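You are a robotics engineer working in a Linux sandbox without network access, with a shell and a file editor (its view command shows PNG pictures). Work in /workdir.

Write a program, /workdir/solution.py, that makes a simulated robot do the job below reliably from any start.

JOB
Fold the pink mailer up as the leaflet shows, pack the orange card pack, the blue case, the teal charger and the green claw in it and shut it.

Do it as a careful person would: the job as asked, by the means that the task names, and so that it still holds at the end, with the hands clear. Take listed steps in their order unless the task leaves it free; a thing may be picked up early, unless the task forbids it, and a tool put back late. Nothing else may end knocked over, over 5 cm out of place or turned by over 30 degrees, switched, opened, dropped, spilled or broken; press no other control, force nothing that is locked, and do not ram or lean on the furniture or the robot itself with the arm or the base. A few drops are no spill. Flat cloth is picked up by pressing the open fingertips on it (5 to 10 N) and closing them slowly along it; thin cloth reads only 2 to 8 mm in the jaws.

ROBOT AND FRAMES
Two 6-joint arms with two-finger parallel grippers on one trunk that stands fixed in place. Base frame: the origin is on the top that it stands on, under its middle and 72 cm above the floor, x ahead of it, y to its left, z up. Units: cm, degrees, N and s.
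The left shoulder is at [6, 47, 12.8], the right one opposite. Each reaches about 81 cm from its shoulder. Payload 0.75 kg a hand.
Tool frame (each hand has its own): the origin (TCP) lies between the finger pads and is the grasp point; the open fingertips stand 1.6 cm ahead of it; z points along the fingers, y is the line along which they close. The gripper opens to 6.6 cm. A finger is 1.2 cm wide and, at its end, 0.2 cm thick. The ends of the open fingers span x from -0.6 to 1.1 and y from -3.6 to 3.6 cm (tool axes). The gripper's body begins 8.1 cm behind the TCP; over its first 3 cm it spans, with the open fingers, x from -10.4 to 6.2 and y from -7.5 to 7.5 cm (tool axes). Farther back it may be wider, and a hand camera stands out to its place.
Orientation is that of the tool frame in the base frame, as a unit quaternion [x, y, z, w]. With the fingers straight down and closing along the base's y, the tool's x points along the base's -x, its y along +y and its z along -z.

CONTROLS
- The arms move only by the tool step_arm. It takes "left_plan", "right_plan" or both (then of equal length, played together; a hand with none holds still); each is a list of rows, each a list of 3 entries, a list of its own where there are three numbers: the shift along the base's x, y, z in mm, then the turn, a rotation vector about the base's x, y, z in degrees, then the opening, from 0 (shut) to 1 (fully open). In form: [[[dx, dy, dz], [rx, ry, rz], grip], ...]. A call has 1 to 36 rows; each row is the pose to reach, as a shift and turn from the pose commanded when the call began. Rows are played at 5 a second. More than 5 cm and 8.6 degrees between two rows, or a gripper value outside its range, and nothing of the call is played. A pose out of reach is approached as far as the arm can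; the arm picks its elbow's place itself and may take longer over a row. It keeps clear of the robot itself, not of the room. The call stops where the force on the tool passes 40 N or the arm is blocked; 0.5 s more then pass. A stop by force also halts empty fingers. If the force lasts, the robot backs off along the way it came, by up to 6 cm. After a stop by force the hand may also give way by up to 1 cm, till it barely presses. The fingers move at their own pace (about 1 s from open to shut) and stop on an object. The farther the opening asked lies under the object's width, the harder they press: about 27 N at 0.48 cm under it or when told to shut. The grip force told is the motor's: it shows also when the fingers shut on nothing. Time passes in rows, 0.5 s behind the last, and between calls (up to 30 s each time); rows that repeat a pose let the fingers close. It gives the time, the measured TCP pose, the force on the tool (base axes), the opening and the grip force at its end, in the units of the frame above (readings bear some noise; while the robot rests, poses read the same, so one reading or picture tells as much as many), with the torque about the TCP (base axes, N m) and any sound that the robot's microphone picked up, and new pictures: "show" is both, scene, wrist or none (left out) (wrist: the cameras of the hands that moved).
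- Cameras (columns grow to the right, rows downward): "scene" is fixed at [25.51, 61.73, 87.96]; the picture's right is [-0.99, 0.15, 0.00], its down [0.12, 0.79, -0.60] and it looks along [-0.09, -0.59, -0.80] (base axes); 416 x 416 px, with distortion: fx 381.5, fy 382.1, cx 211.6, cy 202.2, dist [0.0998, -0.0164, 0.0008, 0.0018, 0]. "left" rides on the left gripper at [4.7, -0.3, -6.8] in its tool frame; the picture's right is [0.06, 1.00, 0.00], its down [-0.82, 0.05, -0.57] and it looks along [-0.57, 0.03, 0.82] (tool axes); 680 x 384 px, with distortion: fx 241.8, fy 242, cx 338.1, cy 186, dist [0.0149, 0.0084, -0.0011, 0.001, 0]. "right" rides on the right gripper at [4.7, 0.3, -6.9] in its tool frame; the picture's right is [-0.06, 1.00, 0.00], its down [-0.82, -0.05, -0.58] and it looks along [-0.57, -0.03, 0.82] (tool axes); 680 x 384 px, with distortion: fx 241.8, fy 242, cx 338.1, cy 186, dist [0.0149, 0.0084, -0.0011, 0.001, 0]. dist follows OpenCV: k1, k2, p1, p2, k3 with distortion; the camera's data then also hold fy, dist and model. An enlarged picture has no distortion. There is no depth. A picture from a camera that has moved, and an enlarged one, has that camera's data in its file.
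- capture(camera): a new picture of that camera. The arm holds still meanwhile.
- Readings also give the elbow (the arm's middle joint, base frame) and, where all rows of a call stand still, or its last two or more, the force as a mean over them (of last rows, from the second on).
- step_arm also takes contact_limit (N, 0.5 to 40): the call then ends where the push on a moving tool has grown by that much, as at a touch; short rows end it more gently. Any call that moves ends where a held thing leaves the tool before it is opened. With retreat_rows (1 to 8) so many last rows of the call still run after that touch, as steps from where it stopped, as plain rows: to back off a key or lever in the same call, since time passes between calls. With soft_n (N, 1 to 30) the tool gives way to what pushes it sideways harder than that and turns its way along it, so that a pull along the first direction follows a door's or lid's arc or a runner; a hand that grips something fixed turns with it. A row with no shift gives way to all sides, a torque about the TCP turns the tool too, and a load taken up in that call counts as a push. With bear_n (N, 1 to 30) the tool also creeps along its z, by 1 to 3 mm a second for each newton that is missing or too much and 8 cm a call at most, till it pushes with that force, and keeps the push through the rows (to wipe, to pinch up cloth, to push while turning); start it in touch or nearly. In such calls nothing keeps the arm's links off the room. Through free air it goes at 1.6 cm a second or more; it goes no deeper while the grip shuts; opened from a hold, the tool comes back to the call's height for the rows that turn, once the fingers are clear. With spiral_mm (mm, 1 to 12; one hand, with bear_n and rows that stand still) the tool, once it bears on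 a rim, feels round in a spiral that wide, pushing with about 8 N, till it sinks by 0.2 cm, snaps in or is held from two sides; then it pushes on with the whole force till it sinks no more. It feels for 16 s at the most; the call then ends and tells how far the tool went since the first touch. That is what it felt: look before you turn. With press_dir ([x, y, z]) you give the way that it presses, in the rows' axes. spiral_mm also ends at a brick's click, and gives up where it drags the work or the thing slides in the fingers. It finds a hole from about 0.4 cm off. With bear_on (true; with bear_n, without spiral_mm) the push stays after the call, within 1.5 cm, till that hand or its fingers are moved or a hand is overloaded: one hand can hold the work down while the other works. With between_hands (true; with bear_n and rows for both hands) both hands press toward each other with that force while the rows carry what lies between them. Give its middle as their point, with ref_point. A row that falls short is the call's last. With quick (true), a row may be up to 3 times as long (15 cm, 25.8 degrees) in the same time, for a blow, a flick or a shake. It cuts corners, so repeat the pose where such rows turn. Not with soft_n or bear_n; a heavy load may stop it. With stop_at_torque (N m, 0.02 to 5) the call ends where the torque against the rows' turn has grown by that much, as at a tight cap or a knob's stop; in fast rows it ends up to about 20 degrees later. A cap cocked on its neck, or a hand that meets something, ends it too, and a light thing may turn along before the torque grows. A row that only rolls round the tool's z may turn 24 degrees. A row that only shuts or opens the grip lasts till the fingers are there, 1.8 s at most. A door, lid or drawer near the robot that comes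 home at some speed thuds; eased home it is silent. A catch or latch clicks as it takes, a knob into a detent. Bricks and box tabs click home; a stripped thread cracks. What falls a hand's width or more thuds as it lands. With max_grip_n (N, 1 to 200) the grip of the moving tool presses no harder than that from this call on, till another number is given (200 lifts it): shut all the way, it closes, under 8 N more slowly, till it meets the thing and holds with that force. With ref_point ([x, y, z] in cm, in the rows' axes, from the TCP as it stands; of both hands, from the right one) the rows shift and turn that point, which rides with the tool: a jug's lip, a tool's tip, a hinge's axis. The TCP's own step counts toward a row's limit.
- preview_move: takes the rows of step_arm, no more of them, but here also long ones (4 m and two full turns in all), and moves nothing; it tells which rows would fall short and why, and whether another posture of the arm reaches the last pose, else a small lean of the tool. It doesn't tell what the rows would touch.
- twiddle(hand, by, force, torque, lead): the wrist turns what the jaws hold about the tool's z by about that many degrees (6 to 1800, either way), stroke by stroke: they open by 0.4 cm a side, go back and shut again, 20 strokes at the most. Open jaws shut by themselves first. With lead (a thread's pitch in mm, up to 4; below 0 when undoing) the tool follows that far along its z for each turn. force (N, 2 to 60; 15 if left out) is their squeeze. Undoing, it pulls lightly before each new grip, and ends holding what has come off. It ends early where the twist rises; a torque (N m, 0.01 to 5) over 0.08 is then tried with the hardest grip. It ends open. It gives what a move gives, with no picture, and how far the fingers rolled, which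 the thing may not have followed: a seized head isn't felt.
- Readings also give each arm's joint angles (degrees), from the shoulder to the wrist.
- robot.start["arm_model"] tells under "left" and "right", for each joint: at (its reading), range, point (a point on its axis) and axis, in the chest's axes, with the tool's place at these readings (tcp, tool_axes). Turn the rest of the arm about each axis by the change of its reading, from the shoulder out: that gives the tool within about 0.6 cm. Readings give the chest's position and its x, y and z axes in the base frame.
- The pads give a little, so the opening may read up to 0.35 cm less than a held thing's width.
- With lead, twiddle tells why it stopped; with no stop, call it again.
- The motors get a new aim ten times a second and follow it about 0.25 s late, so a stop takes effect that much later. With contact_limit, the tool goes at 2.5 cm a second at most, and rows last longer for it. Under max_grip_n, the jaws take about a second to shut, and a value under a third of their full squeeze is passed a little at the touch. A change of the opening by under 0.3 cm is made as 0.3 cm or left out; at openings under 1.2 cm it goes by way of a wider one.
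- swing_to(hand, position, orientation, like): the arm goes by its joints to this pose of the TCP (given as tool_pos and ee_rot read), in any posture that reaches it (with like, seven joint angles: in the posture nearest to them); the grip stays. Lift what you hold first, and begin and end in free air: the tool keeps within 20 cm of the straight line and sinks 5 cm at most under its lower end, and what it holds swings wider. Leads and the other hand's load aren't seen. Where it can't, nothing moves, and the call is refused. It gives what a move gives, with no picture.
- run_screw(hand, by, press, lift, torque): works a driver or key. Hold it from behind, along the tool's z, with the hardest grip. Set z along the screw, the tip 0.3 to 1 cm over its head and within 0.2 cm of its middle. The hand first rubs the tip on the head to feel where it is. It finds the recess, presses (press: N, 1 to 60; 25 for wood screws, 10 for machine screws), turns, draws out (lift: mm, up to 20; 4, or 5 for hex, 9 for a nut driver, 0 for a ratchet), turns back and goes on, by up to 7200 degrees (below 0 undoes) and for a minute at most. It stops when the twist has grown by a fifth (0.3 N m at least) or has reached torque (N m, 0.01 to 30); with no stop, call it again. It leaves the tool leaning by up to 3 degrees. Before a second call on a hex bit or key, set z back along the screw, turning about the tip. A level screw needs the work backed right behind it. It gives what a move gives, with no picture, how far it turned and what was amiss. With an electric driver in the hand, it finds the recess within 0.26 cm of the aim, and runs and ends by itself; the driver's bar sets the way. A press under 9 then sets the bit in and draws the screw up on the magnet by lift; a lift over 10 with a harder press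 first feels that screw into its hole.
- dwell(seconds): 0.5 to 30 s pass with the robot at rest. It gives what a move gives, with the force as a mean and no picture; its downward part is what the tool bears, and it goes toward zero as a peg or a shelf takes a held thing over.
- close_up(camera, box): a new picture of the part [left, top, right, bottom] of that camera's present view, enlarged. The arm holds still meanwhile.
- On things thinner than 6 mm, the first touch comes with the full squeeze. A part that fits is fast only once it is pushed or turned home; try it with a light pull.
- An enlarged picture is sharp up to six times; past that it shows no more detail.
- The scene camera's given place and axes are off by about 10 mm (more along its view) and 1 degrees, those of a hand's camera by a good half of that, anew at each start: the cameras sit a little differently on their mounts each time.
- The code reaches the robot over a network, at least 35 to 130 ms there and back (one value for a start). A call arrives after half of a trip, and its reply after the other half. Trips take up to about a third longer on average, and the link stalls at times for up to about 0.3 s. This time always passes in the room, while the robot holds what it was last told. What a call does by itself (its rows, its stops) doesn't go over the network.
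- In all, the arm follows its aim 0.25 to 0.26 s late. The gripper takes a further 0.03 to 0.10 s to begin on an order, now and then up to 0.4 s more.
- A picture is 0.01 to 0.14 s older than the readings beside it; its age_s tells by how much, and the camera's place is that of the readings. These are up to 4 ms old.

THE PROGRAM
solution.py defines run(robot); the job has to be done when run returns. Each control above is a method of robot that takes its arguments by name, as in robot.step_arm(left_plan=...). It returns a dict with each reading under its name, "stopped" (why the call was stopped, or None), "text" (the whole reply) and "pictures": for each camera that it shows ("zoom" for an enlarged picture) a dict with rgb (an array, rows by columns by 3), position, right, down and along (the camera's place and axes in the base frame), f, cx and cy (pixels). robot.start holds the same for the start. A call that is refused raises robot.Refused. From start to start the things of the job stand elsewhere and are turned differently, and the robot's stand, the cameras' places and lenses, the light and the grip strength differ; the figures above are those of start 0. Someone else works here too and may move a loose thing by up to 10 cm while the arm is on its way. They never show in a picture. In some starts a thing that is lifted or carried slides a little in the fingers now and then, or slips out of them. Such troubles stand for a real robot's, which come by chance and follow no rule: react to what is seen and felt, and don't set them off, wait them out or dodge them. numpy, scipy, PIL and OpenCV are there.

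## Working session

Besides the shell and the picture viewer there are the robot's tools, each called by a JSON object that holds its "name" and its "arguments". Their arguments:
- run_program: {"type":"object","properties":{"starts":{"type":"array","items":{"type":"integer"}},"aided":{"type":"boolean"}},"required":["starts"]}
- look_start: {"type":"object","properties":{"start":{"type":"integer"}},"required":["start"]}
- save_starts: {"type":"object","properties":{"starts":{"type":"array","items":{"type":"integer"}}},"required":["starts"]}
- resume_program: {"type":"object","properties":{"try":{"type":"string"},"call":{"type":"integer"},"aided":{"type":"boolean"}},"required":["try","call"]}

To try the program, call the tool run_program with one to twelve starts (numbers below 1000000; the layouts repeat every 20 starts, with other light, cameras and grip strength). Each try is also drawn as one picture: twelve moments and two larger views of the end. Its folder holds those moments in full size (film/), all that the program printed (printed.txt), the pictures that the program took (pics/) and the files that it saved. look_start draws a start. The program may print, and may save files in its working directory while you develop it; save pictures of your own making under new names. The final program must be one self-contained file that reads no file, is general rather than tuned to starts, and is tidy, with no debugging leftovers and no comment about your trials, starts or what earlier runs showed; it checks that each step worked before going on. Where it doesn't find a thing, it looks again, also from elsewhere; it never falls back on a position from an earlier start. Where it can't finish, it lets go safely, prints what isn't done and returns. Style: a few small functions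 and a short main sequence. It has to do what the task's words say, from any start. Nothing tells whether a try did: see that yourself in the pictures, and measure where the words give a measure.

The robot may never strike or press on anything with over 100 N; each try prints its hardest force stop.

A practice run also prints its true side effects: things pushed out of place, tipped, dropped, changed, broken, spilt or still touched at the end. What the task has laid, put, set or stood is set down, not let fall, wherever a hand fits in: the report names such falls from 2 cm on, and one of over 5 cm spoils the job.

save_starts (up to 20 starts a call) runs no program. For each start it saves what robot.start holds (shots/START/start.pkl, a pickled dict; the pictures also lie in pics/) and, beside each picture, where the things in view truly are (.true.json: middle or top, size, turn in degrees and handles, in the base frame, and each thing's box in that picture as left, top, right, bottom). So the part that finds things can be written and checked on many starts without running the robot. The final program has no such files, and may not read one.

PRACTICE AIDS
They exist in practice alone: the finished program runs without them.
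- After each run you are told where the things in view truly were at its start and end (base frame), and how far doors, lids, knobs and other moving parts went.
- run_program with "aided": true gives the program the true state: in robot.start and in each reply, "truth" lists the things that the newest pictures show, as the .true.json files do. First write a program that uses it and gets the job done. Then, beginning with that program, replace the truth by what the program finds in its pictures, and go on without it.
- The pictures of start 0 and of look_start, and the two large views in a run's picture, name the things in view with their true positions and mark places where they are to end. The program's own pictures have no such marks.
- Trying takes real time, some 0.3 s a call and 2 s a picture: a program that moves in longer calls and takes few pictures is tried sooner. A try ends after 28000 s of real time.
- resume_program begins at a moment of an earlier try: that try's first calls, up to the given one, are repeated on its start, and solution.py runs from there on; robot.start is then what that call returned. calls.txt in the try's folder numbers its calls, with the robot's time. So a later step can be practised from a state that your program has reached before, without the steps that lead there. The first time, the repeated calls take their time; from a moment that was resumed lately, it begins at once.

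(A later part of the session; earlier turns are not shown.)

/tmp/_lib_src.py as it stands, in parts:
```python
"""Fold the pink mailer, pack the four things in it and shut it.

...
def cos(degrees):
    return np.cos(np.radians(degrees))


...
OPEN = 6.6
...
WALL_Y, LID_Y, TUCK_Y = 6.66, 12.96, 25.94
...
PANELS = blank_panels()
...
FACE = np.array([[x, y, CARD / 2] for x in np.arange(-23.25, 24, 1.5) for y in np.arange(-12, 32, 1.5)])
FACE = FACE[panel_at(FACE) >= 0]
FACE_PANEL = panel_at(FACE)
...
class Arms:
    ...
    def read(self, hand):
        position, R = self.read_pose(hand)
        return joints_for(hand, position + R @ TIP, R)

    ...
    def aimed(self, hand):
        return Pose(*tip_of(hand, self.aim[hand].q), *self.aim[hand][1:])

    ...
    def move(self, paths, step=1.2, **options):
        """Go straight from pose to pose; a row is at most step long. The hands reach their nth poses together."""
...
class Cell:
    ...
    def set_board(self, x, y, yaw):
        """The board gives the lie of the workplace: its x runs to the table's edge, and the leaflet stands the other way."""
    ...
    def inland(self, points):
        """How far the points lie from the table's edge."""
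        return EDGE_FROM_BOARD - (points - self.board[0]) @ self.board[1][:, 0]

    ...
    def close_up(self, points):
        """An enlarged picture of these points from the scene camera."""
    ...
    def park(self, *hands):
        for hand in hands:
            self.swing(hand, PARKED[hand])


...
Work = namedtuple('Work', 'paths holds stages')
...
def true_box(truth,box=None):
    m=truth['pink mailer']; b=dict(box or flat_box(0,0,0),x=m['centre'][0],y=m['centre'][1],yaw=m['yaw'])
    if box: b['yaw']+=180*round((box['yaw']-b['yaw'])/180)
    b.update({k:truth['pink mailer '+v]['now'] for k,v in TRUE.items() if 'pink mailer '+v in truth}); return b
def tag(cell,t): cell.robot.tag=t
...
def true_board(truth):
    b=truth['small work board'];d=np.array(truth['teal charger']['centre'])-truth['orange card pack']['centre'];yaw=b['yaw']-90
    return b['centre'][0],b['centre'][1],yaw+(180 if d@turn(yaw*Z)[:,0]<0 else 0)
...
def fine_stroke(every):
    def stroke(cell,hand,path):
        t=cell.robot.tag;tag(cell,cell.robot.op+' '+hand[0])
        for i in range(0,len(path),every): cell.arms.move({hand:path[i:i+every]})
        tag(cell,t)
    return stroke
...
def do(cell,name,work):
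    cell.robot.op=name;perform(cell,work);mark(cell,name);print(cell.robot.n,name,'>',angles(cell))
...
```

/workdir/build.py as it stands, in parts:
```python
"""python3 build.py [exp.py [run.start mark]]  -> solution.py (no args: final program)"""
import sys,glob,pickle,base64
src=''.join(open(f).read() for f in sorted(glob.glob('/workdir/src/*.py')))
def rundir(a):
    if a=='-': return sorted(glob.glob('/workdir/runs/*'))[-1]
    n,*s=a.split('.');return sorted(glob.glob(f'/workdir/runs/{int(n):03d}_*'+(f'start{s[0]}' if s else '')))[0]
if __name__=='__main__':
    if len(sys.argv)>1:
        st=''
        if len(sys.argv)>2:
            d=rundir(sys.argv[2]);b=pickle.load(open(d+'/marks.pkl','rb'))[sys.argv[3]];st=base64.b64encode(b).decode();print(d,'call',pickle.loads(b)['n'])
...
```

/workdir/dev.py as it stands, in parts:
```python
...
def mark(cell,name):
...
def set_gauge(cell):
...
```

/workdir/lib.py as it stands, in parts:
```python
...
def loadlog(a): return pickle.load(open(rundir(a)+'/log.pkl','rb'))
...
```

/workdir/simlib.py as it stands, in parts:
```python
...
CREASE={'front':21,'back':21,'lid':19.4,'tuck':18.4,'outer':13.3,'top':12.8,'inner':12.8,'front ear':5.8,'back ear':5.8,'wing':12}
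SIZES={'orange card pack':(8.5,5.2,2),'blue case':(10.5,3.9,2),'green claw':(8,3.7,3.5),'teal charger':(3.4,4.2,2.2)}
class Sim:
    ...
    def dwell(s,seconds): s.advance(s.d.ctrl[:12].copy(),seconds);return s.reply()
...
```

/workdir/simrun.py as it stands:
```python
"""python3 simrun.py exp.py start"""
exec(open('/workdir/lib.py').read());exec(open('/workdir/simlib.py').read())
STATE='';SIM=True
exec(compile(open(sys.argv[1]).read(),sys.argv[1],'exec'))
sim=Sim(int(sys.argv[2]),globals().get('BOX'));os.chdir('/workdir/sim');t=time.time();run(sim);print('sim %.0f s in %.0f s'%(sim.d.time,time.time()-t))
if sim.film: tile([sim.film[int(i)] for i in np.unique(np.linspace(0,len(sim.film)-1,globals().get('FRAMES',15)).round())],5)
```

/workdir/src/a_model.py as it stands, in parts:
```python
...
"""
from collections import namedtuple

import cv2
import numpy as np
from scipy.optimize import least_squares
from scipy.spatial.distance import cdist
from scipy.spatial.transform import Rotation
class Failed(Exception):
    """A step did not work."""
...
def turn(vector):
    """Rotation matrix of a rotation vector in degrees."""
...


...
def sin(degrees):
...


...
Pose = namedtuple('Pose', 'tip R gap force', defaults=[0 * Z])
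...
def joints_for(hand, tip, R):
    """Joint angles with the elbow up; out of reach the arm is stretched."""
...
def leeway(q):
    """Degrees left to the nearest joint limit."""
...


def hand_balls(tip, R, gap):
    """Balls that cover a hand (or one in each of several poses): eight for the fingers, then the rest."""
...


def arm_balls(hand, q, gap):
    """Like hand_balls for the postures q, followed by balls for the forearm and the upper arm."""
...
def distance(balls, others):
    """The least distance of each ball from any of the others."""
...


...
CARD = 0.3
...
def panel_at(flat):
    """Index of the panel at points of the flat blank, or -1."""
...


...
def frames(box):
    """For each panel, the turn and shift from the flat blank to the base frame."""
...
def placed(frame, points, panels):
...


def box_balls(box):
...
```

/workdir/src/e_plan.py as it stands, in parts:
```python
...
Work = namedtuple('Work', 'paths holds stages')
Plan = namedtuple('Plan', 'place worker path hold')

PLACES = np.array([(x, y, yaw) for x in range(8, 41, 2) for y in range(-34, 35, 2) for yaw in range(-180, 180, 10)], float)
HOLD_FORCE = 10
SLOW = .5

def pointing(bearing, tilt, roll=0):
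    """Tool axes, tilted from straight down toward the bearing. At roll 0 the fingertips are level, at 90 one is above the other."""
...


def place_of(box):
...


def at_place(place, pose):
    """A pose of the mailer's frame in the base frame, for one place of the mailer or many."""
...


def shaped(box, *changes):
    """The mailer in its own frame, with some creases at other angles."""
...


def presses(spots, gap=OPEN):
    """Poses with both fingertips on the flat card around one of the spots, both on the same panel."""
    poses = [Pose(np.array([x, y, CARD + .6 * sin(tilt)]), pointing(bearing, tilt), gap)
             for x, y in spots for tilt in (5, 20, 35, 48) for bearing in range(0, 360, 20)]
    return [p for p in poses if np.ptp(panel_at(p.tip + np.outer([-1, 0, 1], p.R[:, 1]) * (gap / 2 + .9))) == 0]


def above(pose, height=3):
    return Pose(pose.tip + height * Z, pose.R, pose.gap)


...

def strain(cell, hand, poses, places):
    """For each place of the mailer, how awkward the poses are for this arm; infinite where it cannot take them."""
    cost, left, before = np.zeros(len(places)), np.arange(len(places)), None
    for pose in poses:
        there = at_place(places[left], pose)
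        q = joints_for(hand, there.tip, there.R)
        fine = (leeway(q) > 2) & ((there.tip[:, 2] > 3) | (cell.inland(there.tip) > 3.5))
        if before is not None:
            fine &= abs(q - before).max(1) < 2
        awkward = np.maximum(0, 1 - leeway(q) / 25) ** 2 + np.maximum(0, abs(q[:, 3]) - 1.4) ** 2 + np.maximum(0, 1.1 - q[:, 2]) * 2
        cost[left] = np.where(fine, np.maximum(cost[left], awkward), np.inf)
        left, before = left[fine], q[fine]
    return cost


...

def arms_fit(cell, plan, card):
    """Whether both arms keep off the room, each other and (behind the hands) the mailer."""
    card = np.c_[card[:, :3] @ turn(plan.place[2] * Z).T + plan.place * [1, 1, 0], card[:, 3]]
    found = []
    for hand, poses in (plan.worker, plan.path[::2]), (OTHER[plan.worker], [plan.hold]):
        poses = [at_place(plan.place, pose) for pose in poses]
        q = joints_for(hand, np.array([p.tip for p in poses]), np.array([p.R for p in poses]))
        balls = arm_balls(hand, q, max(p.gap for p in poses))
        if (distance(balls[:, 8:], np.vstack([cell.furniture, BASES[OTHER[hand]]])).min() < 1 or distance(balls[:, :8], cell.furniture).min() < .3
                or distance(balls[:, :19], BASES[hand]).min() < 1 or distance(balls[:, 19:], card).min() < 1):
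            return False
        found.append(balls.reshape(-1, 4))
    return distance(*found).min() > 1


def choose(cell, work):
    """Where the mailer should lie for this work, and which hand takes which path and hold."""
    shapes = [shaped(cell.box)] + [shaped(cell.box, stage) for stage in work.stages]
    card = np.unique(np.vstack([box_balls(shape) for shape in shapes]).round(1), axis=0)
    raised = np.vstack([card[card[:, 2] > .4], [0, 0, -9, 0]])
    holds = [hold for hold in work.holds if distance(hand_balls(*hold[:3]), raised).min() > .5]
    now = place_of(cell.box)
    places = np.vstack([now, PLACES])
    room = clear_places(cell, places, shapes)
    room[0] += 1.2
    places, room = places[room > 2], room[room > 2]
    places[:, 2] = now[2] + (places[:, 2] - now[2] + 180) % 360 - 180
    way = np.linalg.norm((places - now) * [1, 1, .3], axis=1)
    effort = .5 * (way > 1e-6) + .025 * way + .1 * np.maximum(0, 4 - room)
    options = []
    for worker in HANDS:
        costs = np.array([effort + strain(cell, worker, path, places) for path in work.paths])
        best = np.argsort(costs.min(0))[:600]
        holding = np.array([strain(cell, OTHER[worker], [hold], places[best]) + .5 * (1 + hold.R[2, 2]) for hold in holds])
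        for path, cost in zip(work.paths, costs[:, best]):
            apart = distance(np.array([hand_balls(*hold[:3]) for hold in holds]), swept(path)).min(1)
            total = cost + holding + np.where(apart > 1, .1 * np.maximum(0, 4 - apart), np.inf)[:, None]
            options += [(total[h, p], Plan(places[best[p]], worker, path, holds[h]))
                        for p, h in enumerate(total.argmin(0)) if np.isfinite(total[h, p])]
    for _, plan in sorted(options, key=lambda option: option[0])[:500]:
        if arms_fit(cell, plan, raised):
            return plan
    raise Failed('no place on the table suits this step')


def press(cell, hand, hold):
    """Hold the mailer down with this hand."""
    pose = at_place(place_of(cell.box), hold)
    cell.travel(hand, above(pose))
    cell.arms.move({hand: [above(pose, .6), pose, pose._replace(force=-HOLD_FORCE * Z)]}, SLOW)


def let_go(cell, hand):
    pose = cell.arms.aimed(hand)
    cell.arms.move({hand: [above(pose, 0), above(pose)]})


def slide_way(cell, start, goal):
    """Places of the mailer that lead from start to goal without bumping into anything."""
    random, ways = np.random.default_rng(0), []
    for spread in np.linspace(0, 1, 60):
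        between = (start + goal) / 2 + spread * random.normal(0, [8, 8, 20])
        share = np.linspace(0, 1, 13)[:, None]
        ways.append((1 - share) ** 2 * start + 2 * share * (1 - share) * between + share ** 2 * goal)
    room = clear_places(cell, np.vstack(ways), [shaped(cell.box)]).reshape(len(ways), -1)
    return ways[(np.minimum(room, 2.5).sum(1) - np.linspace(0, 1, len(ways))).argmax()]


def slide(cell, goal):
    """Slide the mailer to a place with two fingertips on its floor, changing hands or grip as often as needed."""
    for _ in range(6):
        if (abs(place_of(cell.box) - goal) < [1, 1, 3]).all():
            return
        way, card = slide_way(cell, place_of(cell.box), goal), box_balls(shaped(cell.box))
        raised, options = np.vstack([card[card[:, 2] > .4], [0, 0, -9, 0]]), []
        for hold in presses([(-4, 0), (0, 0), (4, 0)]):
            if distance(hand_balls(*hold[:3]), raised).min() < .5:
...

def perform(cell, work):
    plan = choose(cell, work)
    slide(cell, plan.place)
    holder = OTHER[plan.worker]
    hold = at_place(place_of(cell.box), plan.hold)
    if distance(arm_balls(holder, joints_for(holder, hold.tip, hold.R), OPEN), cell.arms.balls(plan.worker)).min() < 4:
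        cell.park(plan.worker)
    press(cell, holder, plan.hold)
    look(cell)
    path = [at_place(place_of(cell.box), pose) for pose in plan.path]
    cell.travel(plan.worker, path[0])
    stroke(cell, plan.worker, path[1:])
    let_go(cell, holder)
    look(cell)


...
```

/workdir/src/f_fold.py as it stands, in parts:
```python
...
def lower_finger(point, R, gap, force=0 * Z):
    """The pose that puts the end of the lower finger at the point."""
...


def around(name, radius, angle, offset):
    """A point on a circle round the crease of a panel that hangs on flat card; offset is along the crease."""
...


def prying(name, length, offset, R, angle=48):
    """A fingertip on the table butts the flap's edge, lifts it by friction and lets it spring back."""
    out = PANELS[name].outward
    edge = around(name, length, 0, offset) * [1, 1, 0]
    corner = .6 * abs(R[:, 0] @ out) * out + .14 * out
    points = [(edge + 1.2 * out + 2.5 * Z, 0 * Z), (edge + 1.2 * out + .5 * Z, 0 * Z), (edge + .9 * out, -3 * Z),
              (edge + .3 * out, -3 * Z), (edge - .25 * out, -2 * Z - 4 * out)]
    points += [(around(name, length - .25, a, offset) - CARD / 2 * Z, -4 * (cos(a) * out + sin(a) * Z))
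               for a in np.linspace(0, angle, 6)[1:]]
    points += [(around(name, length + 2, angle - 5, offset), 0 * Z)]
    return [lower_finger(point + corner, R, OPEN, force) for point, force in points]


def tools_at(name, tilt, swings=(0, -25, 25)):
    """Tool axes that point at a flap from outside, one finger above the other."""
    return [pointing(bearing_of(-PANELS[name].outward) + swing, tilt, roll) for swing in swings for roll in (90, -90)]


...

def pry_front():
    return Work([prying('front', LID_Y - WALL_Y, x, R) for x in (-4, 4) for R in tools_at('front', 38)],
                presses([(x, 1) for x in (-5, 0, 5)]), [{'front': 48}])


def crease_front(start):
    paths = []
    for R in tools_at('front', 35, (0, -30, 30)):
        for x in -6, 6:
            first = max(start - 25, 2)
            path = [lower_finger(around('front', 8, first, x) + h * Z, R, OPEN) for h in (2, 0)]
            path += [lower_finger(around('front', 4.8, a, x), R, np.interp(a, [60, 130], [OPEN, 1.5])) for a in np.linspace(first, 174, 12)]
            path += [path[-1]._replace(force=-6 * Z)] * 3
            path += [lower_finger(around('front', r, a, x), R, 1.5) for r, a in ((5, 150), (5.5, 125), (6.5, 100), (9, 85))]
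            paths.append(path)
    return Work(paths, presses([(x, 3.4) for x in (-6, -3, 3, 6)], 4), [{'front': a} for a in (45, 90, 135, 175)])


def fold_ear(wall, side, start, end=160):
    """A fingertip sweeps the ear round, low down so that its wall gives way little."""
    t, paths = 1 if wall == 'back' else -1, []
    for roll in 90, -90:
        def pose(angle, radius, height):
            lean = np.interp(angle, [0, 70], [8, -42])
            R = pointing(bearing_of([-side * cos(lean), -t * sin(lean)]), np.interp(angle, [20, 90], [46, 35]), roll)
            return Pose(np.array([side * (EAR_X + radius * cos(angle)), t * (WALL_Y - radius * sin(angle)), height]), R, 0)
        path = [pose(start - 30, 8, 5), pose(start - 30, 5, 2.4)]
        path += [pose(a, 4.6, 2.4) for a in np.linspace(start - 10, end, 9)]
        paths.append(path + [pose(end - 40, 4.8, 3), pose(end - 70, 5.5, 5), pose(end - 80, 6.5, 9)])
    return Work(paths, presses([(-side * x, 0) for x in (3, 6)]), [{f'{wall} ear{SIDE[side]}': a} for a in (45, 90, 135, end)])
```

```bash
cd /workdir && python3 - <<'E'
import re
s=open('src/e_plan.py').read()
a=s.index('def presses(');b=s.index('def above(')
s=s[:a]+'''def presses(spots):
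    """Poses with the shut fingers on the flat card at one of the spots."""
    return [Pose(np.array([x, y, CARD + .6 * sin(tilt)]), pointing(bearing, tilt), 0)
            for x, y in spots for tilt in (5, 20, 35, 46) for bearing in range(0, 360, 20)]


'''+s[b:]
s=s.replace('''    places = np.vstack([now, PLACES])
''','''    places = np.vstack([now, PLACES + [0, 0, now[2]]])
''').replace('''    places[:, 2] = now[2] + (places[:, 2] - now[2] + 180) % 360 - 180
''','').replace("effort = .5 * (way > 1e-6) + .025 * way","effort = .4 * (way > 0) + .3 * (places[:, 2] != now[2]) + .025 * way")
a=s.index('def slide(');b=s.index('def perform(')
s=s[:a]+'''def raised(*shapes):
    """Balls for the card that is off the table."""
    card = np.unique(np.vstack([box_balls(shape) for shape in shapes]).round(1), axis=0)
    return np.vstack([card[card[:, 2] > .6], [0, 0, -9, 0]])


def drags(cell, hand, way):
    """For each flat spot of the mailer: how many places of the way this hand can take it through, the strain, the hold."""
    card, frame, found = raised(shaped(cell.box)), frames(cell.box), []
    for spot in SPOTS[placed(frame, SPOTS, panel_at(SPOTS))[:, 2] < .6]:
        holds = presses([spot[:2]])
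        tips = turn(way[:, 2:] * Z) @ holds[0].tip + way * [1, 1, 0]
        q = joints_for(hand, tips, turn(way[:, 2:] * Z) @ np.array([hold.R for hold in holds])[:, None])
        balls = arm_balls(hand, q, 0)
        local = np.concatenate([(balls[..., :3] - way[:, None] * [1, 1, 0]) @ turn(way[:, 2:] * Z), balls[..., 3:]], -1)
        fine = ((leeway(q) > 2) & (abs(np.diff(q, axis=1, prepend=q[:, :1])).max(-1) < 1) & (cell.inland(tips) > 4)
                & (distance(balls, cell.furniture).min(-1) > 1.5) & (distance(local, card).min(-1) > .7))
        counts = fine.cumprod(1).sum(1)
        strains = (awkwardness(q) * fine.cumprod(1)).max(1) + [1 + hold.R[2, 2] for hold in holds]
        best = (counts - strains).argmax()
        found.append(Drag(counts[best], strains[best], holds[best], balls[best]))
    return found


def best_drag(cell, goal):
    """The way and the holds for the next slide. It takes both hands to turn the mailer."""
    now = place_of(cell.box)
    if abs(goal[2] - now[2]) > 3:
        way, options = slide_way(cell, now, goal), []
        for left, right in product(drags(cell, LEFT, way), drags(cell, RIGHT, way)):
            apart = [distance(a, b).min() > 2 for a, b in zip(left.balls, right.balls)]
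            count, span = min(left.count, right.count, np.cumprod(apart).sum()), np.linalg.norm(left.hold.tip - right.hold.tip)
            if count > 2 and span > 13:
                options.append((count - left.strain - right.strain - 30 / span, way[:count], {LEFT: left.hold, RIGHT: right.hold}))
        if options:
            return max(options, key=lambda option: option[0])[1:]
    way = slide_way(cell, now, np.r_[goal[:2], now[2]])
    options = [(drag.count - drag.strain - np.linalg.norm(drag.hold.tip) / 8, way[:drag.count], {hand: drag.hold})
               for hand in HANDS for drag in drags(cell, hand, way) if drag.count > 2]
    if not options:
        raise Failed('neither hand can slide the mailer')
    return max(options, key=lambda option: option[0])[1:]


def slide(cell, goal):
    """Slide the mailer to a place under the fingertips, changing holds as often as needed."""
    for _ in range(6):
        if (abs(place_of(cell.box) - goal) <= [1, 1, 3]).all():
            return
        way, holds = best_drag(cell, goal)
        cell.park(*HANDS)
        for hand, hold in holds.items():
            press(cell, hand, hold, SLIDE_FORCE)
        cell.arms.move({hand: [at_place(place, hold._replace(force=-SLIDE_FORCE * Z)) for place in way[1:]] for hand, hold in holds.items()})
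        cell.box.update(zip(('x', 'y', 'yaw'), way[-1]))
        let_go(cell, *holds)
        look(cell)


'''+s[b:]
s=s.replace('''def press(cell, hand, hold):''','def press(cell, hand, hold, force=HOLD_FORCE):').replace('pose._replace(force=-HOLD_FORCE * Z)]}, SLOW)','pose._replace(force=-force * Z)]}, SLOW)')
s=s.replace('''def let_go(cell, hand):
    pose = cell.arms.aimed(hand)
    cell.arms.move({hand: [above(pose, 0), above(pose)]})''','''def let_go(cell, *hands):
    cell.arms.move({hand: [above(cell.arms.aimed(hand), height) for height in (0, 3)] for hand in hands})''')
s=s.replace("random.normal(0, [8, 8, 20])","random.normal(0, [8, 8, 20 * (start[2] != goal[2])])")
s=s.replace('''        awkward = np.maximum(0, 1 - leeway(q) / 25) ** 2 + np.maximum(0, abs(q[:, 3]) - 1.4) ** 2 + np.maximum(0, 1.1 - q[:, 2]) * 2
        cost[left] = np.where(fine, np.maximum(cost[left], awkward), np.inf)''','''        cost[left] = np.where(fine, np.maximum(cost[left], awkwardness(q)), np.inf)''')
s=s.replace('def strain(','''def awkwardness(q):
    return np.maximum(0, 1 - leeway(q) / 25) ** 2 + np.maximum(0, abs(q[..., 3]) - 1.4) ** 2 + np.maximum(0, 1.1 - q[..., 2]) * 2


def strain(''')
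s=s.replace('''    card = np.unique(np.vstack([box_balls(shape) for shape in shapes]).round(1), axis=0)
    raised = np.vstack([card[card[:, 2] > .4], [0, 0, -9, 0]])
    holds = [hold for hold in work.holds if distance(hand_balls(*hold[:3]), raised).min() > .5]''','''    card = raised(*shapes)
    holds = [hold for hold in work.holds if distance(hand_balls(*hold[:3]), card).min() > .5]''').replace('arms_fit(cell, plan, raised)','arms_fit(cell, plan, card)')
s=s.replace('''HOLD_FORCE = 10
''','''SPOTS = np.array([[x, 0, 0] for x in (0, -7, 7, -14, 14, -21, 21)] + [[-5, 20, 0], [5, 20, 0]])
HOLD_FORCE, SLIDE_FORCE = 10, 6
''').replace("Plan = namedtuple('Plan', 'place worker path hold')\n","Plan = namedtuple('Plan', 'place worker path hold')\nDrag = namedtuple('Drag', 'count strain hold balls')\n")
open('src/e_plan.py','w').write(s)
s=open('src/a_model.py').read()
s=s.replace('from scipy.optimize import least_squares\n','').replace('from collections import namedtuple\n','from collections import namedtuple\nfrom itertools import product\n')
open('src/a_model.py','w').write(s)
s=open('src/f_fold.py').read()
s=s.replace("presses([(x, 3.4) for x in (-6, -3, 3, 6)], 4)","presses([(x, 3.4) for x in (-6, -3, 3, 6)])")
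open('src/f_fold.py','w').write(s)
E
cat > e4.py <<'E'
look=aided_look;stroke=fine_stroke(3)
def main(cell):
    cell.box=true_box(cell.robot.truth);cell.set_board(*true_board(cell.robot.truth))
    cell.park(RIGHT,LEFT);tag(cell,'.')
    do(cell,'pryfront',pry_front())
    do(cell,'front',crease_front(cell.box['front']))
E
python3 simrun.py e4.py 10; python3 sh.py s lrt | cut -c1-250
```

```text
   plan [24. -4. 77.] right [2] hold [5. 1.] [-0.09  0.   -1.  ] 0.6s
29 pryfront > front:3 x:24 y:-4 yaw:78
   plan [23.77 -3.89 77.71] right [2] hold [6.  3.4] [ 0.02 -0.09 -1.  ] 0.8s
40 front > front:3 x:24 y:-4 yaw:78
sim 93 s in 16 s
5 .  |l 43.6 -26.1 23.4 e 0.0 -0.0 -0.0 F 0 0 0 g6.6|r -46.3 1.5 23.4 e -0.0 0.0 -0.0 F 0 0 0 g6.6  M20.0 -2.3 107
6 .  |l 43.6 -26.1 23.4 e 0.0 -0.0 -0.0 F 0 0 0 g6.6|r -46.3 1.5 23.4 e 0.0 0.0 -0.0 F 0 0 0 g6.6  M20.0 -2.3 107
7 .  |l 21.0 0.0 3.3 e 0.0 0.0 -0.0 F 0 0 0 g-0.1|r -46.3 1.5 23.4 e 0.0 0.1 -0.0 F 0 0 0 g6.6  M20.0 -2.3 107
8 .  |l 21.0 0.0 0.3 e 0.0 0.0 -0.0 F 0 0 0 g-0.1|r -46.2 1.5 23.4 e 0.1 0.1 -0.0 F 0 0 0 g6.6  M20.0 -2.3 107 sound inner+/LfA:4 inner+/LfB:4
9 .  |l 21.0 0.0 0.3 e 0.0 0.0 -0.0 F 0 0 0 g-0.1|r -21.0 0.0 3.3 e -0.0 0.0 -0.1 F 0 0 0 g-0.1  M20.0 -2.3 107 sound inner+/LfA:9 inner+/LfB:9
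10 .  |l 21.0 0.0 0.3 e 0.0 0.0 -0.1 F 0 0 0 g-0.1|r -21.0 0.0 0.3 e -0.0 0.0 -0.0 F 0 0 0 g-0.1  M20.0 -2.3 107 sound inner+/LfA:9 inner+/LfB:9 inner-/RfA:7 inner-/RfB:7
11 .  |l 20.9 -1.2 0.3 e 0.2 0.4 -0.0 F 0 0 0 g-0.1|r -21.1 0.9 0.3 e 0.1 -0.1 -0.0 F 0 0 0 g-0.1  M23.7 -3.7 81 sound inner+/LfA:10 inner+/LfB:9 inner-/RfA:7 inner-/RfB:7
12 .  |l 20.7 -1.6 3.5 e -0.0 -0.0 0.1 F 0 0 0 g-0.1|r -21.2 1.0 3.4 e -0.0 0.0 0.0 F 0 0 0 g-0.1  M23.8 -3.7 80 sound inner+/LfA:5 inner+/LfB:5 inner-/RfA:2 inner-/RfB:2
13 .  |l 50.3 -0.9 22.6 e -1.2 -1.1 -0.8 F 0 0 0 g6.6|r -21.1 1.0 3.4 e 0.1 0.0 0.1 F 0 0 0 g-0.1  M23.8 -3.7 80
14 .  |l 51.4 0.1 23.4 e 0.0 -0.0 -0.0 F 0 0 0 g6.6|r -21.1 1.0 3.4 e 0.1 0.0 0.1 F 0 0 0 g-0.1  M23.8 -3.7 80
15 .  |l 51.5 0.2 23.4 e 0.0 0.0 -0.0 F 0 0 0 g6.6|r -41.3 -15.5 23.4 e -0.0 -0.0 -0.0 F 0 0 0 g6.6  M23.8 -3.7 80
16 .  |l 21.0 0.0 3.2 e 0.0 0.0 -0.1 F 0 0 0 g-0.1|r -41.3 -15.5 23.5 e 0.0 0.0 0.0 F 0 0 0 g6.6  M23.8 -3.7 80
17 .  |l 21.0 0.0 0.3 e 0.0 0.0 -0.0 F 0 0 0 g-0.1|r -41.3 -15.5 23.5 e 0.0 0.0 0.1 F 0 0 0 g6.6  M23.8 -3.7 80 sound inner+/LfA:6 inner+/LfB:6
18 .  |l 21.0 0.0 0.3 e 0.0 0.0 -0.0 F 0 0 0 g-0.1|r -21.0 -0.0 3.3 e -0.0 0.0 -0.0 F 0 0 0 g-0.1  M23.8 -3.7 80 sound inner+/LfA:9 inner+/LfB:9
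19 .  |l 21.0 0.0 0.3 e 0.0 0.0 -0.0 F 0 0 0 g-0.1|r -21.0 0.0 0.3 e -0.0 0.0 -0.0 F 0 0 0 g-0.1  M23.8 -3.7 80 sound inner+/LfA:9 inner+/LfB:9 inner-/RfA:5 inner-/RfB:5
20 .  |l 21.0 -0.3 0.3 e 0.0 0.4 -0.0 F 0 0 0 g-0.1|r -21.0 0.2 0.3 e 0.0 -0.2 -0.0 F 0 0 0 g-0.1  M23.8 -3.9 78 sound inner+/LfA:9 inner+/LfB:9 inner-/RfA:6 inner-/RfB:6
21 .  |l 20.9 -0.6 3.5 e -0.0 -0.0 0.1 F 0 0 0 g-0.1|r -21.1 0.3 3.4 e -0.0 0.0 0.0 F 0 0 0 g-0.1  M23.9 -3.9 78 sound inner+/LfA:4 inner+/LfB:5 inner-/RfA:2 inner-/RfB:2
22 .  |l 5.0 1.0 3.1 e 0.0 0.0 -0.3 F 0 0 0 g-0.1|r -21.1 0.3 3.4 e 0.0 0.0 0.1 F 0 0 0 g-0.1  M23.9 -3.9 78
23 .  |l 5.0 1.0 0.3 e 0.0 0.0 -0.0 F 0 0 0 g-0.1|r -21.0 0.3 3.4 e 0.1 0.0 0.1 F 0 0 0 g-0.1  M23.9 -3.9 78 sound floor/LfA:9 floor/LfB:9
24 .  |l 5.0 1.0 0.3 e -0.0 0.0 -0.0 F 0 0 0 g-0.1|r -2.9 -12.0 4.3 e -0.0 0.0 -0.3 F 0 0 0 g6.6  M23.9 -3.9 78 sound floor/LfA:10 floor/LfB:10
25 pryfront r  |l 5.0 1.0 0.3 e -0.0 0.0 -0.0 F 0 0 0 g-0.1|r -2.9 -11.3 2.1 e -0.1 -0.1 -0.0 F 0 0 0 g6.6  M23.9 -3.9 78 sound floor/LfA:15 floor/LfB:14 RfB/table:15
26 pryfront r  |l 5.0 1.0 0.3 e -0.1 0.1 -0.0 F 0 0 0 g-0.1|r -2.9 -10.5 4.0 e -0.2 -0.1 -0.1 F 0 0 0 g6.6 fr17 M23.8 -3.9 78 sound floor/LfA:11 floor/LfB:11 front/RfB:11
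27 pryfront r  |l 5.0 1.0 0.3 e -0.1 0.1 -0.0 F 0 0 0 g-0.1|r -2.9 -8.3 6.5 e -0.1 0.4 -0.1 F 0 0 0 g6.6 fr3 M23.8 -3.9 78 sound floor/LfA:10 floor/LfB:10 front/RfB:3
28 pryfront r  |l 5.0 1.0 0.3 e -0.1 0.1 -0.0 F 0 0 0 g-0.1|r -2.8 -10.7 7.7 e -0.0 0.0 -0.3 F 0 0 0 g6.6 fr3 M23.8 -3.9 78 sound floor/LfA:10 floor/LfB:10
29 .  |l 4.9 1.0 3.7 e -0.1 0.1 0.3 F 0 0 0 g-0.1|r -2.8 -10.7 7.7 e -0.0 0.0 -0.3 F 0 0 0 g6.6 fr3 M23.8 -3.9 78 sound floor/LfA:10 floor/LfB:10
30 .  |l 6.0 3.4 3.6 e -0.0 -0.0 0.3 F 0 0 0 g-0.1|r -2.8 -10.8 7.7 e -0.0 -0.0 -0.3 F 0 0 0 g6.6 fr3 M23.8 -3.9 78
31 .  |l 6.0 3.4 0.3 e 0.0 0.0 -0.0 F 0 0 0 g-0.1|r -2.8 -10.8 7.6 e -0.0 -0.0 -0.3 F 0 0 0 g6.6 fr3 M23.8 -3.9 78 sound floor/LfA:9 floor/LfB:9
32 .  |l 6.0 3.4 0.3 e 0.0 0.0 -0.0 F 0 0 0 g-0.1|r -6.0 -11.8 4.1 e -0.0 0.0 -0.3 F 0 0 0 g6.6 fr3 M23.8 -3.9 78 sound floor/LfA:10 floor/LfB:10
33 front r  |l 6.0 3.4 0.3 e -0.0 0.0 -0.0 F 0 0 0 g-0.1|r -5.9 -8.4 3.9 e 0.1 -0.0 0.3 F 0 0 0 g6.6 fr3 M23.8 -3.9 78 sound floor/LfA:10 floor/LfB:10
34 front r  |l 6.0 3.4 0.3 e -0.0 0.0 -0.0 F 0 0 0 g-0.1|r -6.0 -6.0 6.6 e 0.0 -0.0 0.2 F 0 0 0 g6.3 fr3 M23.8 -3.9 78 sound floor/LfA:10 floor/LfB:10
35 front r  |l 6.0 3.4 0.3 e -0.0 0.0 -0.0 F 0 0 0 g-0.1|r -6.0 -3.6 5.8 e 0.0 -0.0 0.2 F 0 0 0 g2.9 fr3 M23.8 -3.9 78 sound floor/LfA:10 floor/LfB:10
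36 front r  |l 6.0 3.4 0.3 e -0.0 -0.0 -0.0 F 0 0 0 g-0.1|r -6.0 -1.4 2.2 e -0.0 0.0 -0.2 F 0 0 0 g1.5 fr3 M23.8 -3.9 78 sound floor/LfA:10 floor/LfB:10
37 front r  |l 6.0 3.4 0.3 e -0.0 -0.0 -0.0 F 0 0 0 g-0.1|r -6.1 -1.1 0.8 e -0.1 0.0 -0.4 F 0 0 0 g1.5 fr3 M23.8 -3.9 78 sound floor/LfA:15 floor/LfB:15 floor/RfA:7
38 front r  |l 6.0 3.4 0.3 e -0.0 -0.0 -0.0 F 0 0 0 g-0.1|r -6.0 -2.8 5.4 e 0.0 -0.0 0.2 F 0 0 0 g1.5 fr3 M23.8 -3.9 78 sound floor/LfA:10 floor/LfB:11 floor/RfA:7
39 front r  |l 6.0 3.4 0.3 e -0.0 -0.0 -0.0 F 0 0 0 g-0.1|r -6.0 -6.7 9.4 e -0.0 0.0 -0.2 F 0 0 0 g1.5 fr3 M23.8 -3.9 78 sound floor/LfA:10 floor/LfB:10
40 .  |l 5.9 3.4 3.6 e -0.1 0.0 0.3 F 0 0 0 g-0.1|r -6.0 -6.7 9.4 e -0.0 -0.0 -0.2 F 0 0 0 g1.5 fr3 M23.8 -3.9 78 sound floor/LfA:10 floor/LfB:10
```

```bash
cd /workdir && python3 - <<'E'
exec(open('lib.py').read())
import collections
L=loadlog('16.10')
c=collections.Counter(t['name'] for e in L for t in e.get('truth',[]))
print(len(L),c)
for e in L[-3:]+L[3:6]: print(e['n'],e['call'],[t['name'].replace('pink mailer ','') for t in e.get('truth',[])])
T={t['name']:t for e in L for t in e.get('truth',[])}
for k in ('pink mailer','pink mailer lid','pink mailer left front ear','green claw'): print(T.get(k))
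E
```

```text
120 Counter({'pink mailer': 120, 'orange card pack': 120, 'pink mailer inside': 120, 'blue case': 120, 'teal charger': 120, 'green claw': 120, 'pink mailer left outer wall': 114, 'pink mailer front wall': 108, 'pink mailer back wall': 108, 'pink mailer right outer wall': 101, 'pink mailer right front ear': 90, 'pink mailer left front ear': 90, 'pink mailer left wall top': 84, 'pink mailer right wall top': 78, 'pink mailer left back ear': 75, 'pink mailer left inner wall': 69, 'pink mailer lid': 63, 'pink mailer right inner wall': 60, 'pink mailer right back ear': 57, 'pink mailer left lid wing': 36, 'small work board': 30, 'pink mailer right lid wing': 27, 'pink mailer tuck flap': 3})
117 capture ['pink mailer', 'orange card pack', 'inside', 'blue case', 'teal charger', 'green claw', 'left outer wall', 'back wall', 'left back ear', 'left wall top', 'front wall', 'left front ear', 'left inner wall', 'lid', 'left lid wing', 'right outer wall']
118 step_arm ['pink mailer', 'orange card pack', 'inside', 'blue case', 'teal charger', 'green claw', 'back wall', 'left outer wall', 'left back ear', 'left wall top', 'front wall', 'left front ear', 'left inner wall', 'lid', 'left lid wing', 'right outer wall']
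119 step_arm ['pink mailer', 'orange card pack', 'inside', 'blue case', 'teal charger', 'green claw', 'small work board', 'left inner wall', 'left wall top', 'left outer wall', 'right front ear', 'left back ear', 'right inner wall', 'left front ear', 'right wall top']
3 step_arm ['pink mailer', 'orange card pack', 'inside', 'blue case', 'teal charger', 'green claw', 'small work board', 'left inner wall', 'left wall top', 'left outer wall', 'right inner wall', 'right front ear', 'left back ear', 'left front ear', 'right wall top', 'right outer wall']
4 step_arm ['pink mailer', 'orange card pack', 'inside', 'blue case', 'teal charger', 'green claw', 'small work board', 'left inner wall', 'left wall top', 'left outer wall', 'left back ear', 'left front ear', 'right front ear', 'right inner wall', 'right wall top']
5 capture ['pink mailer', 'orange card pack', 'inside', 'blue case', 'teal charger', 'green claw', 'small work board', 'left inner wall', 'left wall top', 'left outer wall', 'left back ear', 'left front ear', 'right front ear', 'right inner wall', 'right wall top']
{'name': 'pink mailer', 'centre': [19.8, -2.3, 0.2], 'size': [21.6, 13.3, 0.3], 'yaw': 107.0, 'tilt': 0, 'foot_top_z': [0.0, 0.3]}
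{'name': 'pink mailer lid', 'centre': [1.2, -7.9, 0.2], 'moves': 'turns', 'axis': [-0.29, 0.96, 0.0], 'pivot': [7.4, -6.0, 0.2], 'now': -0.0, 'shut_open': [90.0, 0.0]}
{'name': 'pink mailer left front ear', 'centre': [32.9, -12.4, 0.2], 'handles': [[33.3, -14.9, 0.2]], 'moves': 'turns', 'axis': [-0.96, -0.29, 0.0], 'pivot': [32.3, -9.5, 0.2], 'now': 0.0, 'shut_open': [90.0, 0.0]}
{'name': 'green claw', 'centre': [23.5, 32.0, 2.4], 'size': [8.0, 3.7, 3.5], 'yaw': 98.0, 'tilt': 0, 'foot_top_z': [0.6, 4.1]}
```

```bash
cd /workdir && python3 - <<'E'
s=open('src/f_fold.py').read()
a=s.index('def prying(');b=s.index('def tools_at(')
s=s[:a]+'''def prying(name, length, offset, R, angle, push):
    """A fingertip comes along the table, butts the flap's edge and carries it round to the angle."""
    out = PANELS[name].outward
    edge = around(name, length, 0, offset) * [1, 1, 0]
    corner = .6 * abs(R[:, 0] @ out) * out + .14 * out
    points = [(edge + 1.2 * out + 2.5 * Z, 0 * Z), (edge + 1.2 * out + .5 * Z, 0 * Z), (edge + .9 * out, -2 * Z),
              (edge + .3 * out, -2 * Z), (edge - .3 * out, -1 * Z - push * out)]
    points += [(around(name, length - .3, a, offset) - CARD / 2 * Z, -push * (cos(a) * out + sin(a) * Z))
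               for a in np.linspace(0, angle, 5)[1:]]
    return [lower_finger(point + corner, R, OPEN, force) for point, force in points]


'''+s[b:]
a=s.index('def pry_front(');b=s.index('def fold_ear(')
s=s[:a]+'''def crease_front(start):
    paths, length = [], LID_Y - WALL_Y
    for R, x in product(tools_at('front', 40, (0, -20, 20)), (-5, 5)):
        path = prying('front', length, x, R, 35, 6) + [lower_finger(around('front', length + 2, 25, x), R, OPEN)] if start < 4 else []
        path += prying('front', length - .5, x, R, 30, 0)
        path += [lower_finger(around('front', r, a, x), R, OPEN) for r, a in zip(np.linspace(5.2, 4.6, 10), np.linspace(45, 174, 10))]
        path += [path[-1]._replace(force=-3 * Z)] * 2
        path += [lower_finger(around('front', r, a, x), R, OPEN) for r, a in ((5, 150), (5.5, 125), (6.5, 100), (9, 85))]
        paths.append(path)
    return Work(paths, presses([(x, 3.4) for x in (-6, -3, 3, 6)]), [{'front': a} for a in (45, 90, 135, 175)])


'''+s[b:]
open('src/f_fold.py','w').write(s)
s=open('dev.py').read()
s+='''def peek(cell,*names):
    if globals().get('SIM'): return
    i=[list(PANELS).index(n) for n in names];k=np.isin(FACE_PANEL,i)
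    return cell.close_up(placed(frames(cell.box),FACE[k],FACE_PANEL[k]))
def begin(cell):
    if globals().get('SIM'):
        cell.box=true_box(cell.robot.truth);cell.set_board(*true_board(cell.robot.truth));cell.park(RIGHT,LEFT)
    elif not hasattr(cell,'gauge'):
        set_gauge(cell);cell.set_board(*true_board(cell.robot.truth))
'''
open('dev.py','w').write(s)
E
cat > e5.py <<'E'
look=aided_look
def stroke(cell,hand,path):
    peek(cell,'front');tag(cell,'f')
    for p in path[:-4]: cell.arms.move({hand:[p]})
    peek(cell,'front')
    for p in path[-4:]: cell.arms.move({hand:[p]})
    peek(cell,'front');tag(cell,'wait');cell.robot.dwell(seconds=5);cell.robot.dwell(seconds=15);mark(cell,'front1')
    tag(cell,'again');cell.arms.move({hand:[path[-1]._replace(tip=path[-15].tip+3*Z+(path[-15].tip-path[-12].tip)*[1,1,0])]+path[-15:-4]})
    cell.robot.dwell(seconds=15);cell.arms.move({hand:path[-4:]});peek(cell,'front');tag(cell,'.')
def main(cell):
    begin(cell);tag(cell,'.')
    do(cell,'front',crease_front(0))
E
python3 simrun.py e5.py 10; python3 sh.py s rt 22| cut -c1-200; python3 build.py e5.py 16.10 cal
```

```text
   plan [24. -4. 77.] right [2] hold [6.  3.4] [-0.32  0.12 -0.94] 1.1s
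64 front > x:24 y:-4 yaw:77
sim 133 s in 21 s
22 .  |r -21.0 0.3 3.4 e 0.0 0.0 0.1 F 0 0 0 g-0.1  M23.9 -3.9 78
23 .  |r -21.0 0.3 3.4 e 0.1 0.0 0.1 F 0 0 0 g-0.1  M23.9 -3.9 78 sound floor/LfA:8 floor/LfB:8
24 .  |r -5.0 -11.6 4.4 e -0.1 0.0 -0.3 F 0 0 0 g6.6  M23.9 -3.9 78 sound floor/LfA:9 floor/LfB:9
25 f  |r -5.0 -11.6 2.5 e -0.0 0.1 -0.3 F 0 0 0 g6.6  M23.9 -3.9 78 sound floor/LfA:9 floor/LfB:9
26 f  |r -5.1 -11.6 2.2 e -0.1 -0.2 -0.0 F 0 0 0 g6.5  M23.9 -3.9 78 sound floor/LfA:9 floor/LfB:9 RfA/table:13
27 f  |r -5.0 -10.8 2.3 e 0.0 -0.0 0.1 F 0 0 0 g6.6  M23.9 -3.9 78 sound RfA/table:15 floor/LfA:9 floor/LfB:9
28 f  |r -5.0 -10.4 2.4 e -0.1 -0.1 0.1 F 0 0 0 g6.6  M23.7 -3.9 78 sound floor/LfA:9 floor/LfB:9 front/RfA:6
29 f  |r -4.9 -10.3 3.2 e -0.2 -0.0 0.1 F 0 0 0 g6.6 fr8 M23.7 -3.9 77 sound floor/LfA:9 floor/LfB:9 front/RfA:6
30 f  |r -4.9 -10.2 4.0 e -0.2 -0.0 -0.1 F 0 0 0 g6.6 fr14 M23.6 -4.0 77 sound floor/LfA:9 floor/LfB:9 front/RfA:5
31 f  |r -4.6 -9.0 5.0 e 0.1 0.8 0.1 F 0 0 0 g6.6  M23.6 -4.0 77 sound floor/LfA:10 floor/LfB:10 front/RfA:4
32 f  |r -4.7 -8.6 5.6 e 0.1 0.7 -0.0 F 0 0 0 g6.6  M23.6 -4.0 77 sound floor/LfA:10 floor/LfB:9
33 f  |r -4.7 -11.8 5.6 e -0.0 0.0 -0.3 F 0 0 0 g6.6  M23.6 -4.0 77 sound floor/LfA:10 floor/LfB:9
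34 f  |r -4.7 -11.4 4.4 e -0.0 0.0 -0.3 F 0 0 0 g6.6  M23.6 -4.0 77 sound floor/LfA:10 floor/LfB:9
35 f  |r -4.7 -11.4 2.4 e -0.1 0.0 -0.3 F 0 0 0 g6.6  M23.6 -4.0 77 sound floor/LfA:10 floor/LfB:9
36 f  |r -4.7 -11.3 2.2 e -0.1 -0.2 -0.0 F 0 0 0 g6.5  M23.6 -4.0 77 sound floor/LfA:10 floor/LfB:9 RfA/table:13
37 f  |r -4.7 -10.6 2.3 e -0.0 -0.1 0.1 F 0 0 0 g6.6  M23.6 -4.0 77 sound RfA/table:15 floor/LfA:10 floor/LfB:9
38 f  |r -4.7 -10.4 2.4 e -0.0 -0.5 0.2 F 0 0 0 g6.6 fr2 M23.6 -4.0 77 sound floor/LfA:10 floor/LfB:9 front/RfA:3
39 f  |r -4.7 -10.3 3.1 e -0.0 -0.4 0.1 F 0 0 0 g6.6 fr8 M23.6 -4.0 77 sound floor/LfA:10 floor/LfB:9 front/RfA:3
40 f  |r -4.6 -9.8 4.0 e 0.1 -0.0 0.3 F 0 0 0 g6.6  M23.6 -4.0 77 sound floor/LfA:9 floor/LfB:9 front/RfA:2
41 f  |r -4.6 -9.6 4.7 e 0.1 -0.1 0.4 F 0 0 0 g6.6  M23.6 -4.0 77 sound floor/LfA:9 floor/LfB:9
42 f  |r -4.7 -9.3 5.3 e 0.0 -0.0 0.3 F 0 0 0 g6.6  M23.6 -4.0 77 sound floor/LfA:9 floor/LfB:9
43 f  |r -4.7 -8.0 6.3 e 0.0 -0.0 0.3 F 0 0 0 g6.6  M23.6 -4.0 77 sound floor/LfA:9 floor/LfB:9
44 f  |r -4.7 -7.0 7.1 e 0.0 -0.0 0.3 F 0 0 0 g6.6  M23.6 -4.0 77 sound floor/LfA:9 floor/LfB:9
45 f  |r -4.7 -5.8 7.5 e 0.0 -0.0 0.3 F 0 0 0 g6.6  M23.6 -4.0 77 sound floor/LfA:9 floor/LfB:9
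46 f  |r -4.8 -4.5 7.6 e 0.0 -0.0 0.2 F 0 0 0 g6.6  M23.6 -4.0 77 sound floor/LfA:13 floor/LfB:13
47 f  |r -4.8 -3.3 7.4 e 0.0 -0.0 0.2 F 0 0 0 g6.6  M23.6 -4.0 77 sound floor/LfA:12 floor/LfB:12
48 f  |r -4.8 -2.2 7.0 e 0.0 -0.0 0.2 F 0 0 0 g6.6  M23.6 -4.0 77 sound floor/LfA:10 floor/LfB:10
49 f  |r -4.8 -1.2 6.2 e 0.0 -0.0 0.2 F 0 0 0 g6.6  M23.6 -4.0 77 sound floor/LfA:10 floor/LfB:10
50 f  |r -4.9 -0.4 5.1 e 0.0 -0.0 0.0 F 0 0 0 g6.6  M23.6 -4.0 77 sound floor/LfA:10 floor/LfB:10
51 f  |r -4.9 0.1 3.8 e -0.0 0.0 -0.2 F 0 0 0 g6.6  M23.6 -4.0 77 sound floor/LfA:10 floor/LfB:10
52 f  |r -4.9 0.3 2.7 e -0.0 0.0 -0.2 F 0 0 0 g6.6  M23.6 -4.0 77 sound floor/LfA:10 floor/LfB:10
53 f  |r -4.9 0.3 2.5 e -0.1 0.0 -0.3 F 0 0 0 g6.6  M23.6 -4.0 77 sound floor/LfA:10 floor/LfB:10 floor/RfA:3
54 f  |r -5.0 0.3 2.5 e -0.1 0.0 -0.3 F 0 0 0 g6.6  M23.6 -4.0 77 sound floor/LfA:10 floor/LfB:10 floor/RfA:5
55 f  |r -4.9 -0.0 5.1 e 0.0 -0.0 0.2 F 0 0 0 g6.6  M23.6 -4.0 77 sound floor/LfA:10 floor/LfB:10 floor/RfA:5
56 f  |r -4.8 -1.2 7.1 e 0.0 -0.0 0.2 F 0 0 0 g6.6  M23.6 -4.0 77 sound floor/LfA:10 floor/LfB:10
57 f  |r -4.8 -3.2 8.6 e -0.0 0.0 -0.2 F 0 0 0 g6.6  M23.6 -4.0 77 sound floor/LfA:10 floor/LfB:10
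58 f  |r -4.8 -5.1 11.1 e -0.0 0.0 -0.2 F 0 0 0 g6.6  M23.6 -4.0 77 sound floor/LfA:10 floor/LfB:10
59 wait  |r -4.8 -5.1 11.1 e -0.0 -0.0 -0.3 F 0 0 0 g6.6  M23.6 -4.0 77 sound floor/LfA:10 floor/LfB:10
60 wait  |r -4.8 -5.2 11.0 e -0.0 -0.1 -0.3 F 0 0 0 g6.6  M23.6 -4.0 77 sound floor/LfA:10 floor/LfB:10
61 again  |r -5.0 0.3 2.5 e -0.1 0.0 -0.3 F 0 0 0 g6.6  M23.6 -4.0 77 sound floor/LfA:10 floor/LfB:10 floor/RfA:4
62 again  |r -4.9 0.4 2.5 e -0.0 0.1 -0.3 F 0 0 0 g6.6  M23.6 -4.0 77 sound floor/LfA:10 floor/LfB:10 floor/RfA:8
63 again  |r -4.8 -5.1 11.1 e -0.0 0.0 -0.2 F 0 0 0 g6.6  M23.6 -4.0 77 sound floor/LfA:10 floor/LfB:10 floor/RfA:8
64 .  |r -4.8 -5.1 11.1 e -0.0 -0.0 -0.2 F 0 0 0 g6.6  M23.6 -4.0 77 sound floor/LfA:9 floor/LfB:10
/workdir/runs/016_start10 call 81
```

```bash
cd /workdir && sed -i 's/(edge + .9 \* out, -2 \* Z)/(edge + .9 * out, -3 * Z)/; s/(edge + .3 \* out, -2 \* Z), (edge - .3 \* out, -1 \* Z - push \* out)/(edge + .3 * out, -5 * Z), (edge - .3 * out, -5 * Z - push * out)/; s/x, R, 35, 6)/x, R, 35, 9)/' src/f_fold.py && sed -i 's/HOLD_FORCE, SLIDE_FORCE = 10, 6/HOLD_FORCE, SLIDE_FORCE = 12, 6/' src/e_plan.py && python3 simrun.py e5.py 10; python3 sh.py s rt 26 42| cut -c1-200; python3 build.py e5.py 16.10 cal; sed -n 78,84p runs/016_start10/calls.txt | cut -c1-150
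```

```text
   plan [24. -4. 77.] right [2] hold [6.  3.4] [-0.32  0.12 -0.94] 1.1s
64 front > front:74 x:23 y:-4 yaw:73
sim 133 s in 21 s
26 f  |r -5.1 -11.6 2.2 e -0.1 -0.2 -0.0 F 0 0 0 g6.5  M23.9 -3.9 78 sound floor/LfA:10 floor/LfB:10 RfA/table:14
27 f  |r -5.0 -11.1 2.2 e -0.0 -0.4 -0.0 F 0 0 0 g6.6  M23.9 -3.9 78 sound RfA/table:16 floor/LfA:10 floor/LfB:10
28 f  |r -5.0 -10.4 2.2 e -0.1 -0.1 -0.0 F 0 0 0 g6.6  M23.8 -3.9 78 sound RfA/table:7 floor/LfA:11 floor/LfB:11 front/RfA:9
29 f  |r -4.9 -10.4 3.1 e -0.3 0.1 -0.0 F 0 0 0 g6.6 fr8 M23.6 -3.9 77 sound floor/LfA:11 floor/LfB:11 front/RfA:8
30 f  |r -4.9 -10.2 3.9 e -0.3 0.1 -0.2 F 0 0 0 g6.6 fr14 M23.5 -4.0 77 sound floor/LfA:10 floor/LfB:10 front/RfA:7
31 f  |r -4.9 -10.0 4.6 e -0.3 0.0 -0.3 F 0 0 0 g6.6 fr21 M23.5 -4.0 76 sound floor/LfA:11 floor/LfB:10 front/RfA:6
32 f  |r -4.8 -9.6 5.3 e -0.3 -0.0 -0.3 F 0 0 0 g6.6 fr28 M23.4 -4.0 76 sound floor/LfA:11 floor/LfB:10 front/RfA:6
33 f  |r -4.5 -12.1 5.6 e -0.0 0.0 -0.3 F 0 0 0 g6.6 fr8 M23.4 -4.0 76 sound floor/LfA:11 floor/LfB:11 front/RfA:5
34 f  |r -4.5 -11.7 4.4 e -0.0 0.0 -0.3 F 0 0 0 g6.6 fr8 M23.4 -4.0 76 sound floor/LfA:11 floor/LfB:11
35 f  |r -4.5 -11.6 2.4 e -0.1 0.0 -0.3 F 0 0 0 g6.6 fr8 M23.4 -4.0 76 sound floor/LfA:11 floor/LfB:10
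36 f  |r -4.5 -11.6 2.2 e -0.1 -0.2 -0.0 F 0 0 0 g6.5 fr8 M23.4 -4.0 76 sound floor/LfA:11 floor/LfB:10 RfA/table:14
37 f  |r -4.5 -11.2 2.2 e -0.0 -0.4 -0.0 F 0 0 0 g6.6 fr8 M23.4 -4.0 76 sound RfA/table:16 floor/LfA:11 floor/LfB:10
38 f  |r -4.6 -10.7 2.2 e -0.1 -0.5 -0.0 F 0 0 0 g6.6 fr8 M23.4 -4.0 76 sound RfA/table:4 floor/LfA:11 floor/LfB:10
39 f  |r -4.5 -10.2 3.2 e 0.0 -0.0 0.2 F 0 0 0 g6.6 fr11 M23.4 -4.0 76 sound floor/LfA:11 floor/LfB:10 front/RfA:1
40 f  |r -4.5 -10.1 3.8 e 0.0 -0.0 0.2 F 0 0 0 g6.6 fr17 M23.4 -4.0 76 sound floor/LfA:11 floor/LfB:10 front/RfA:1
41 f  |r -4.5 -9.9 4.5 e 0.0 -0.1 0.1 F 0 0 0 g6.6 fr23 M23.4 -4.0 76 sound floor/LfA:11 floor/LfB:10 front/RfA:2
42 f  |r -4.5 -9.7 5.0 e 0.0 -0.2 0.0 F 0 0 0 g6.6 fr28 M23.4 -4.0 76 sound floor/LfA:11 floor/LfB:10 front/RfA:3
/workdir/runs/016_start10 call 81
78 122.2 s step_arm
79 123.2 s dwell
80 123.3 s capture
81 127.7 s step_arm
82 134.2 s step_arm
83 135.4 s step_arm
84 135.4 s close_up
```

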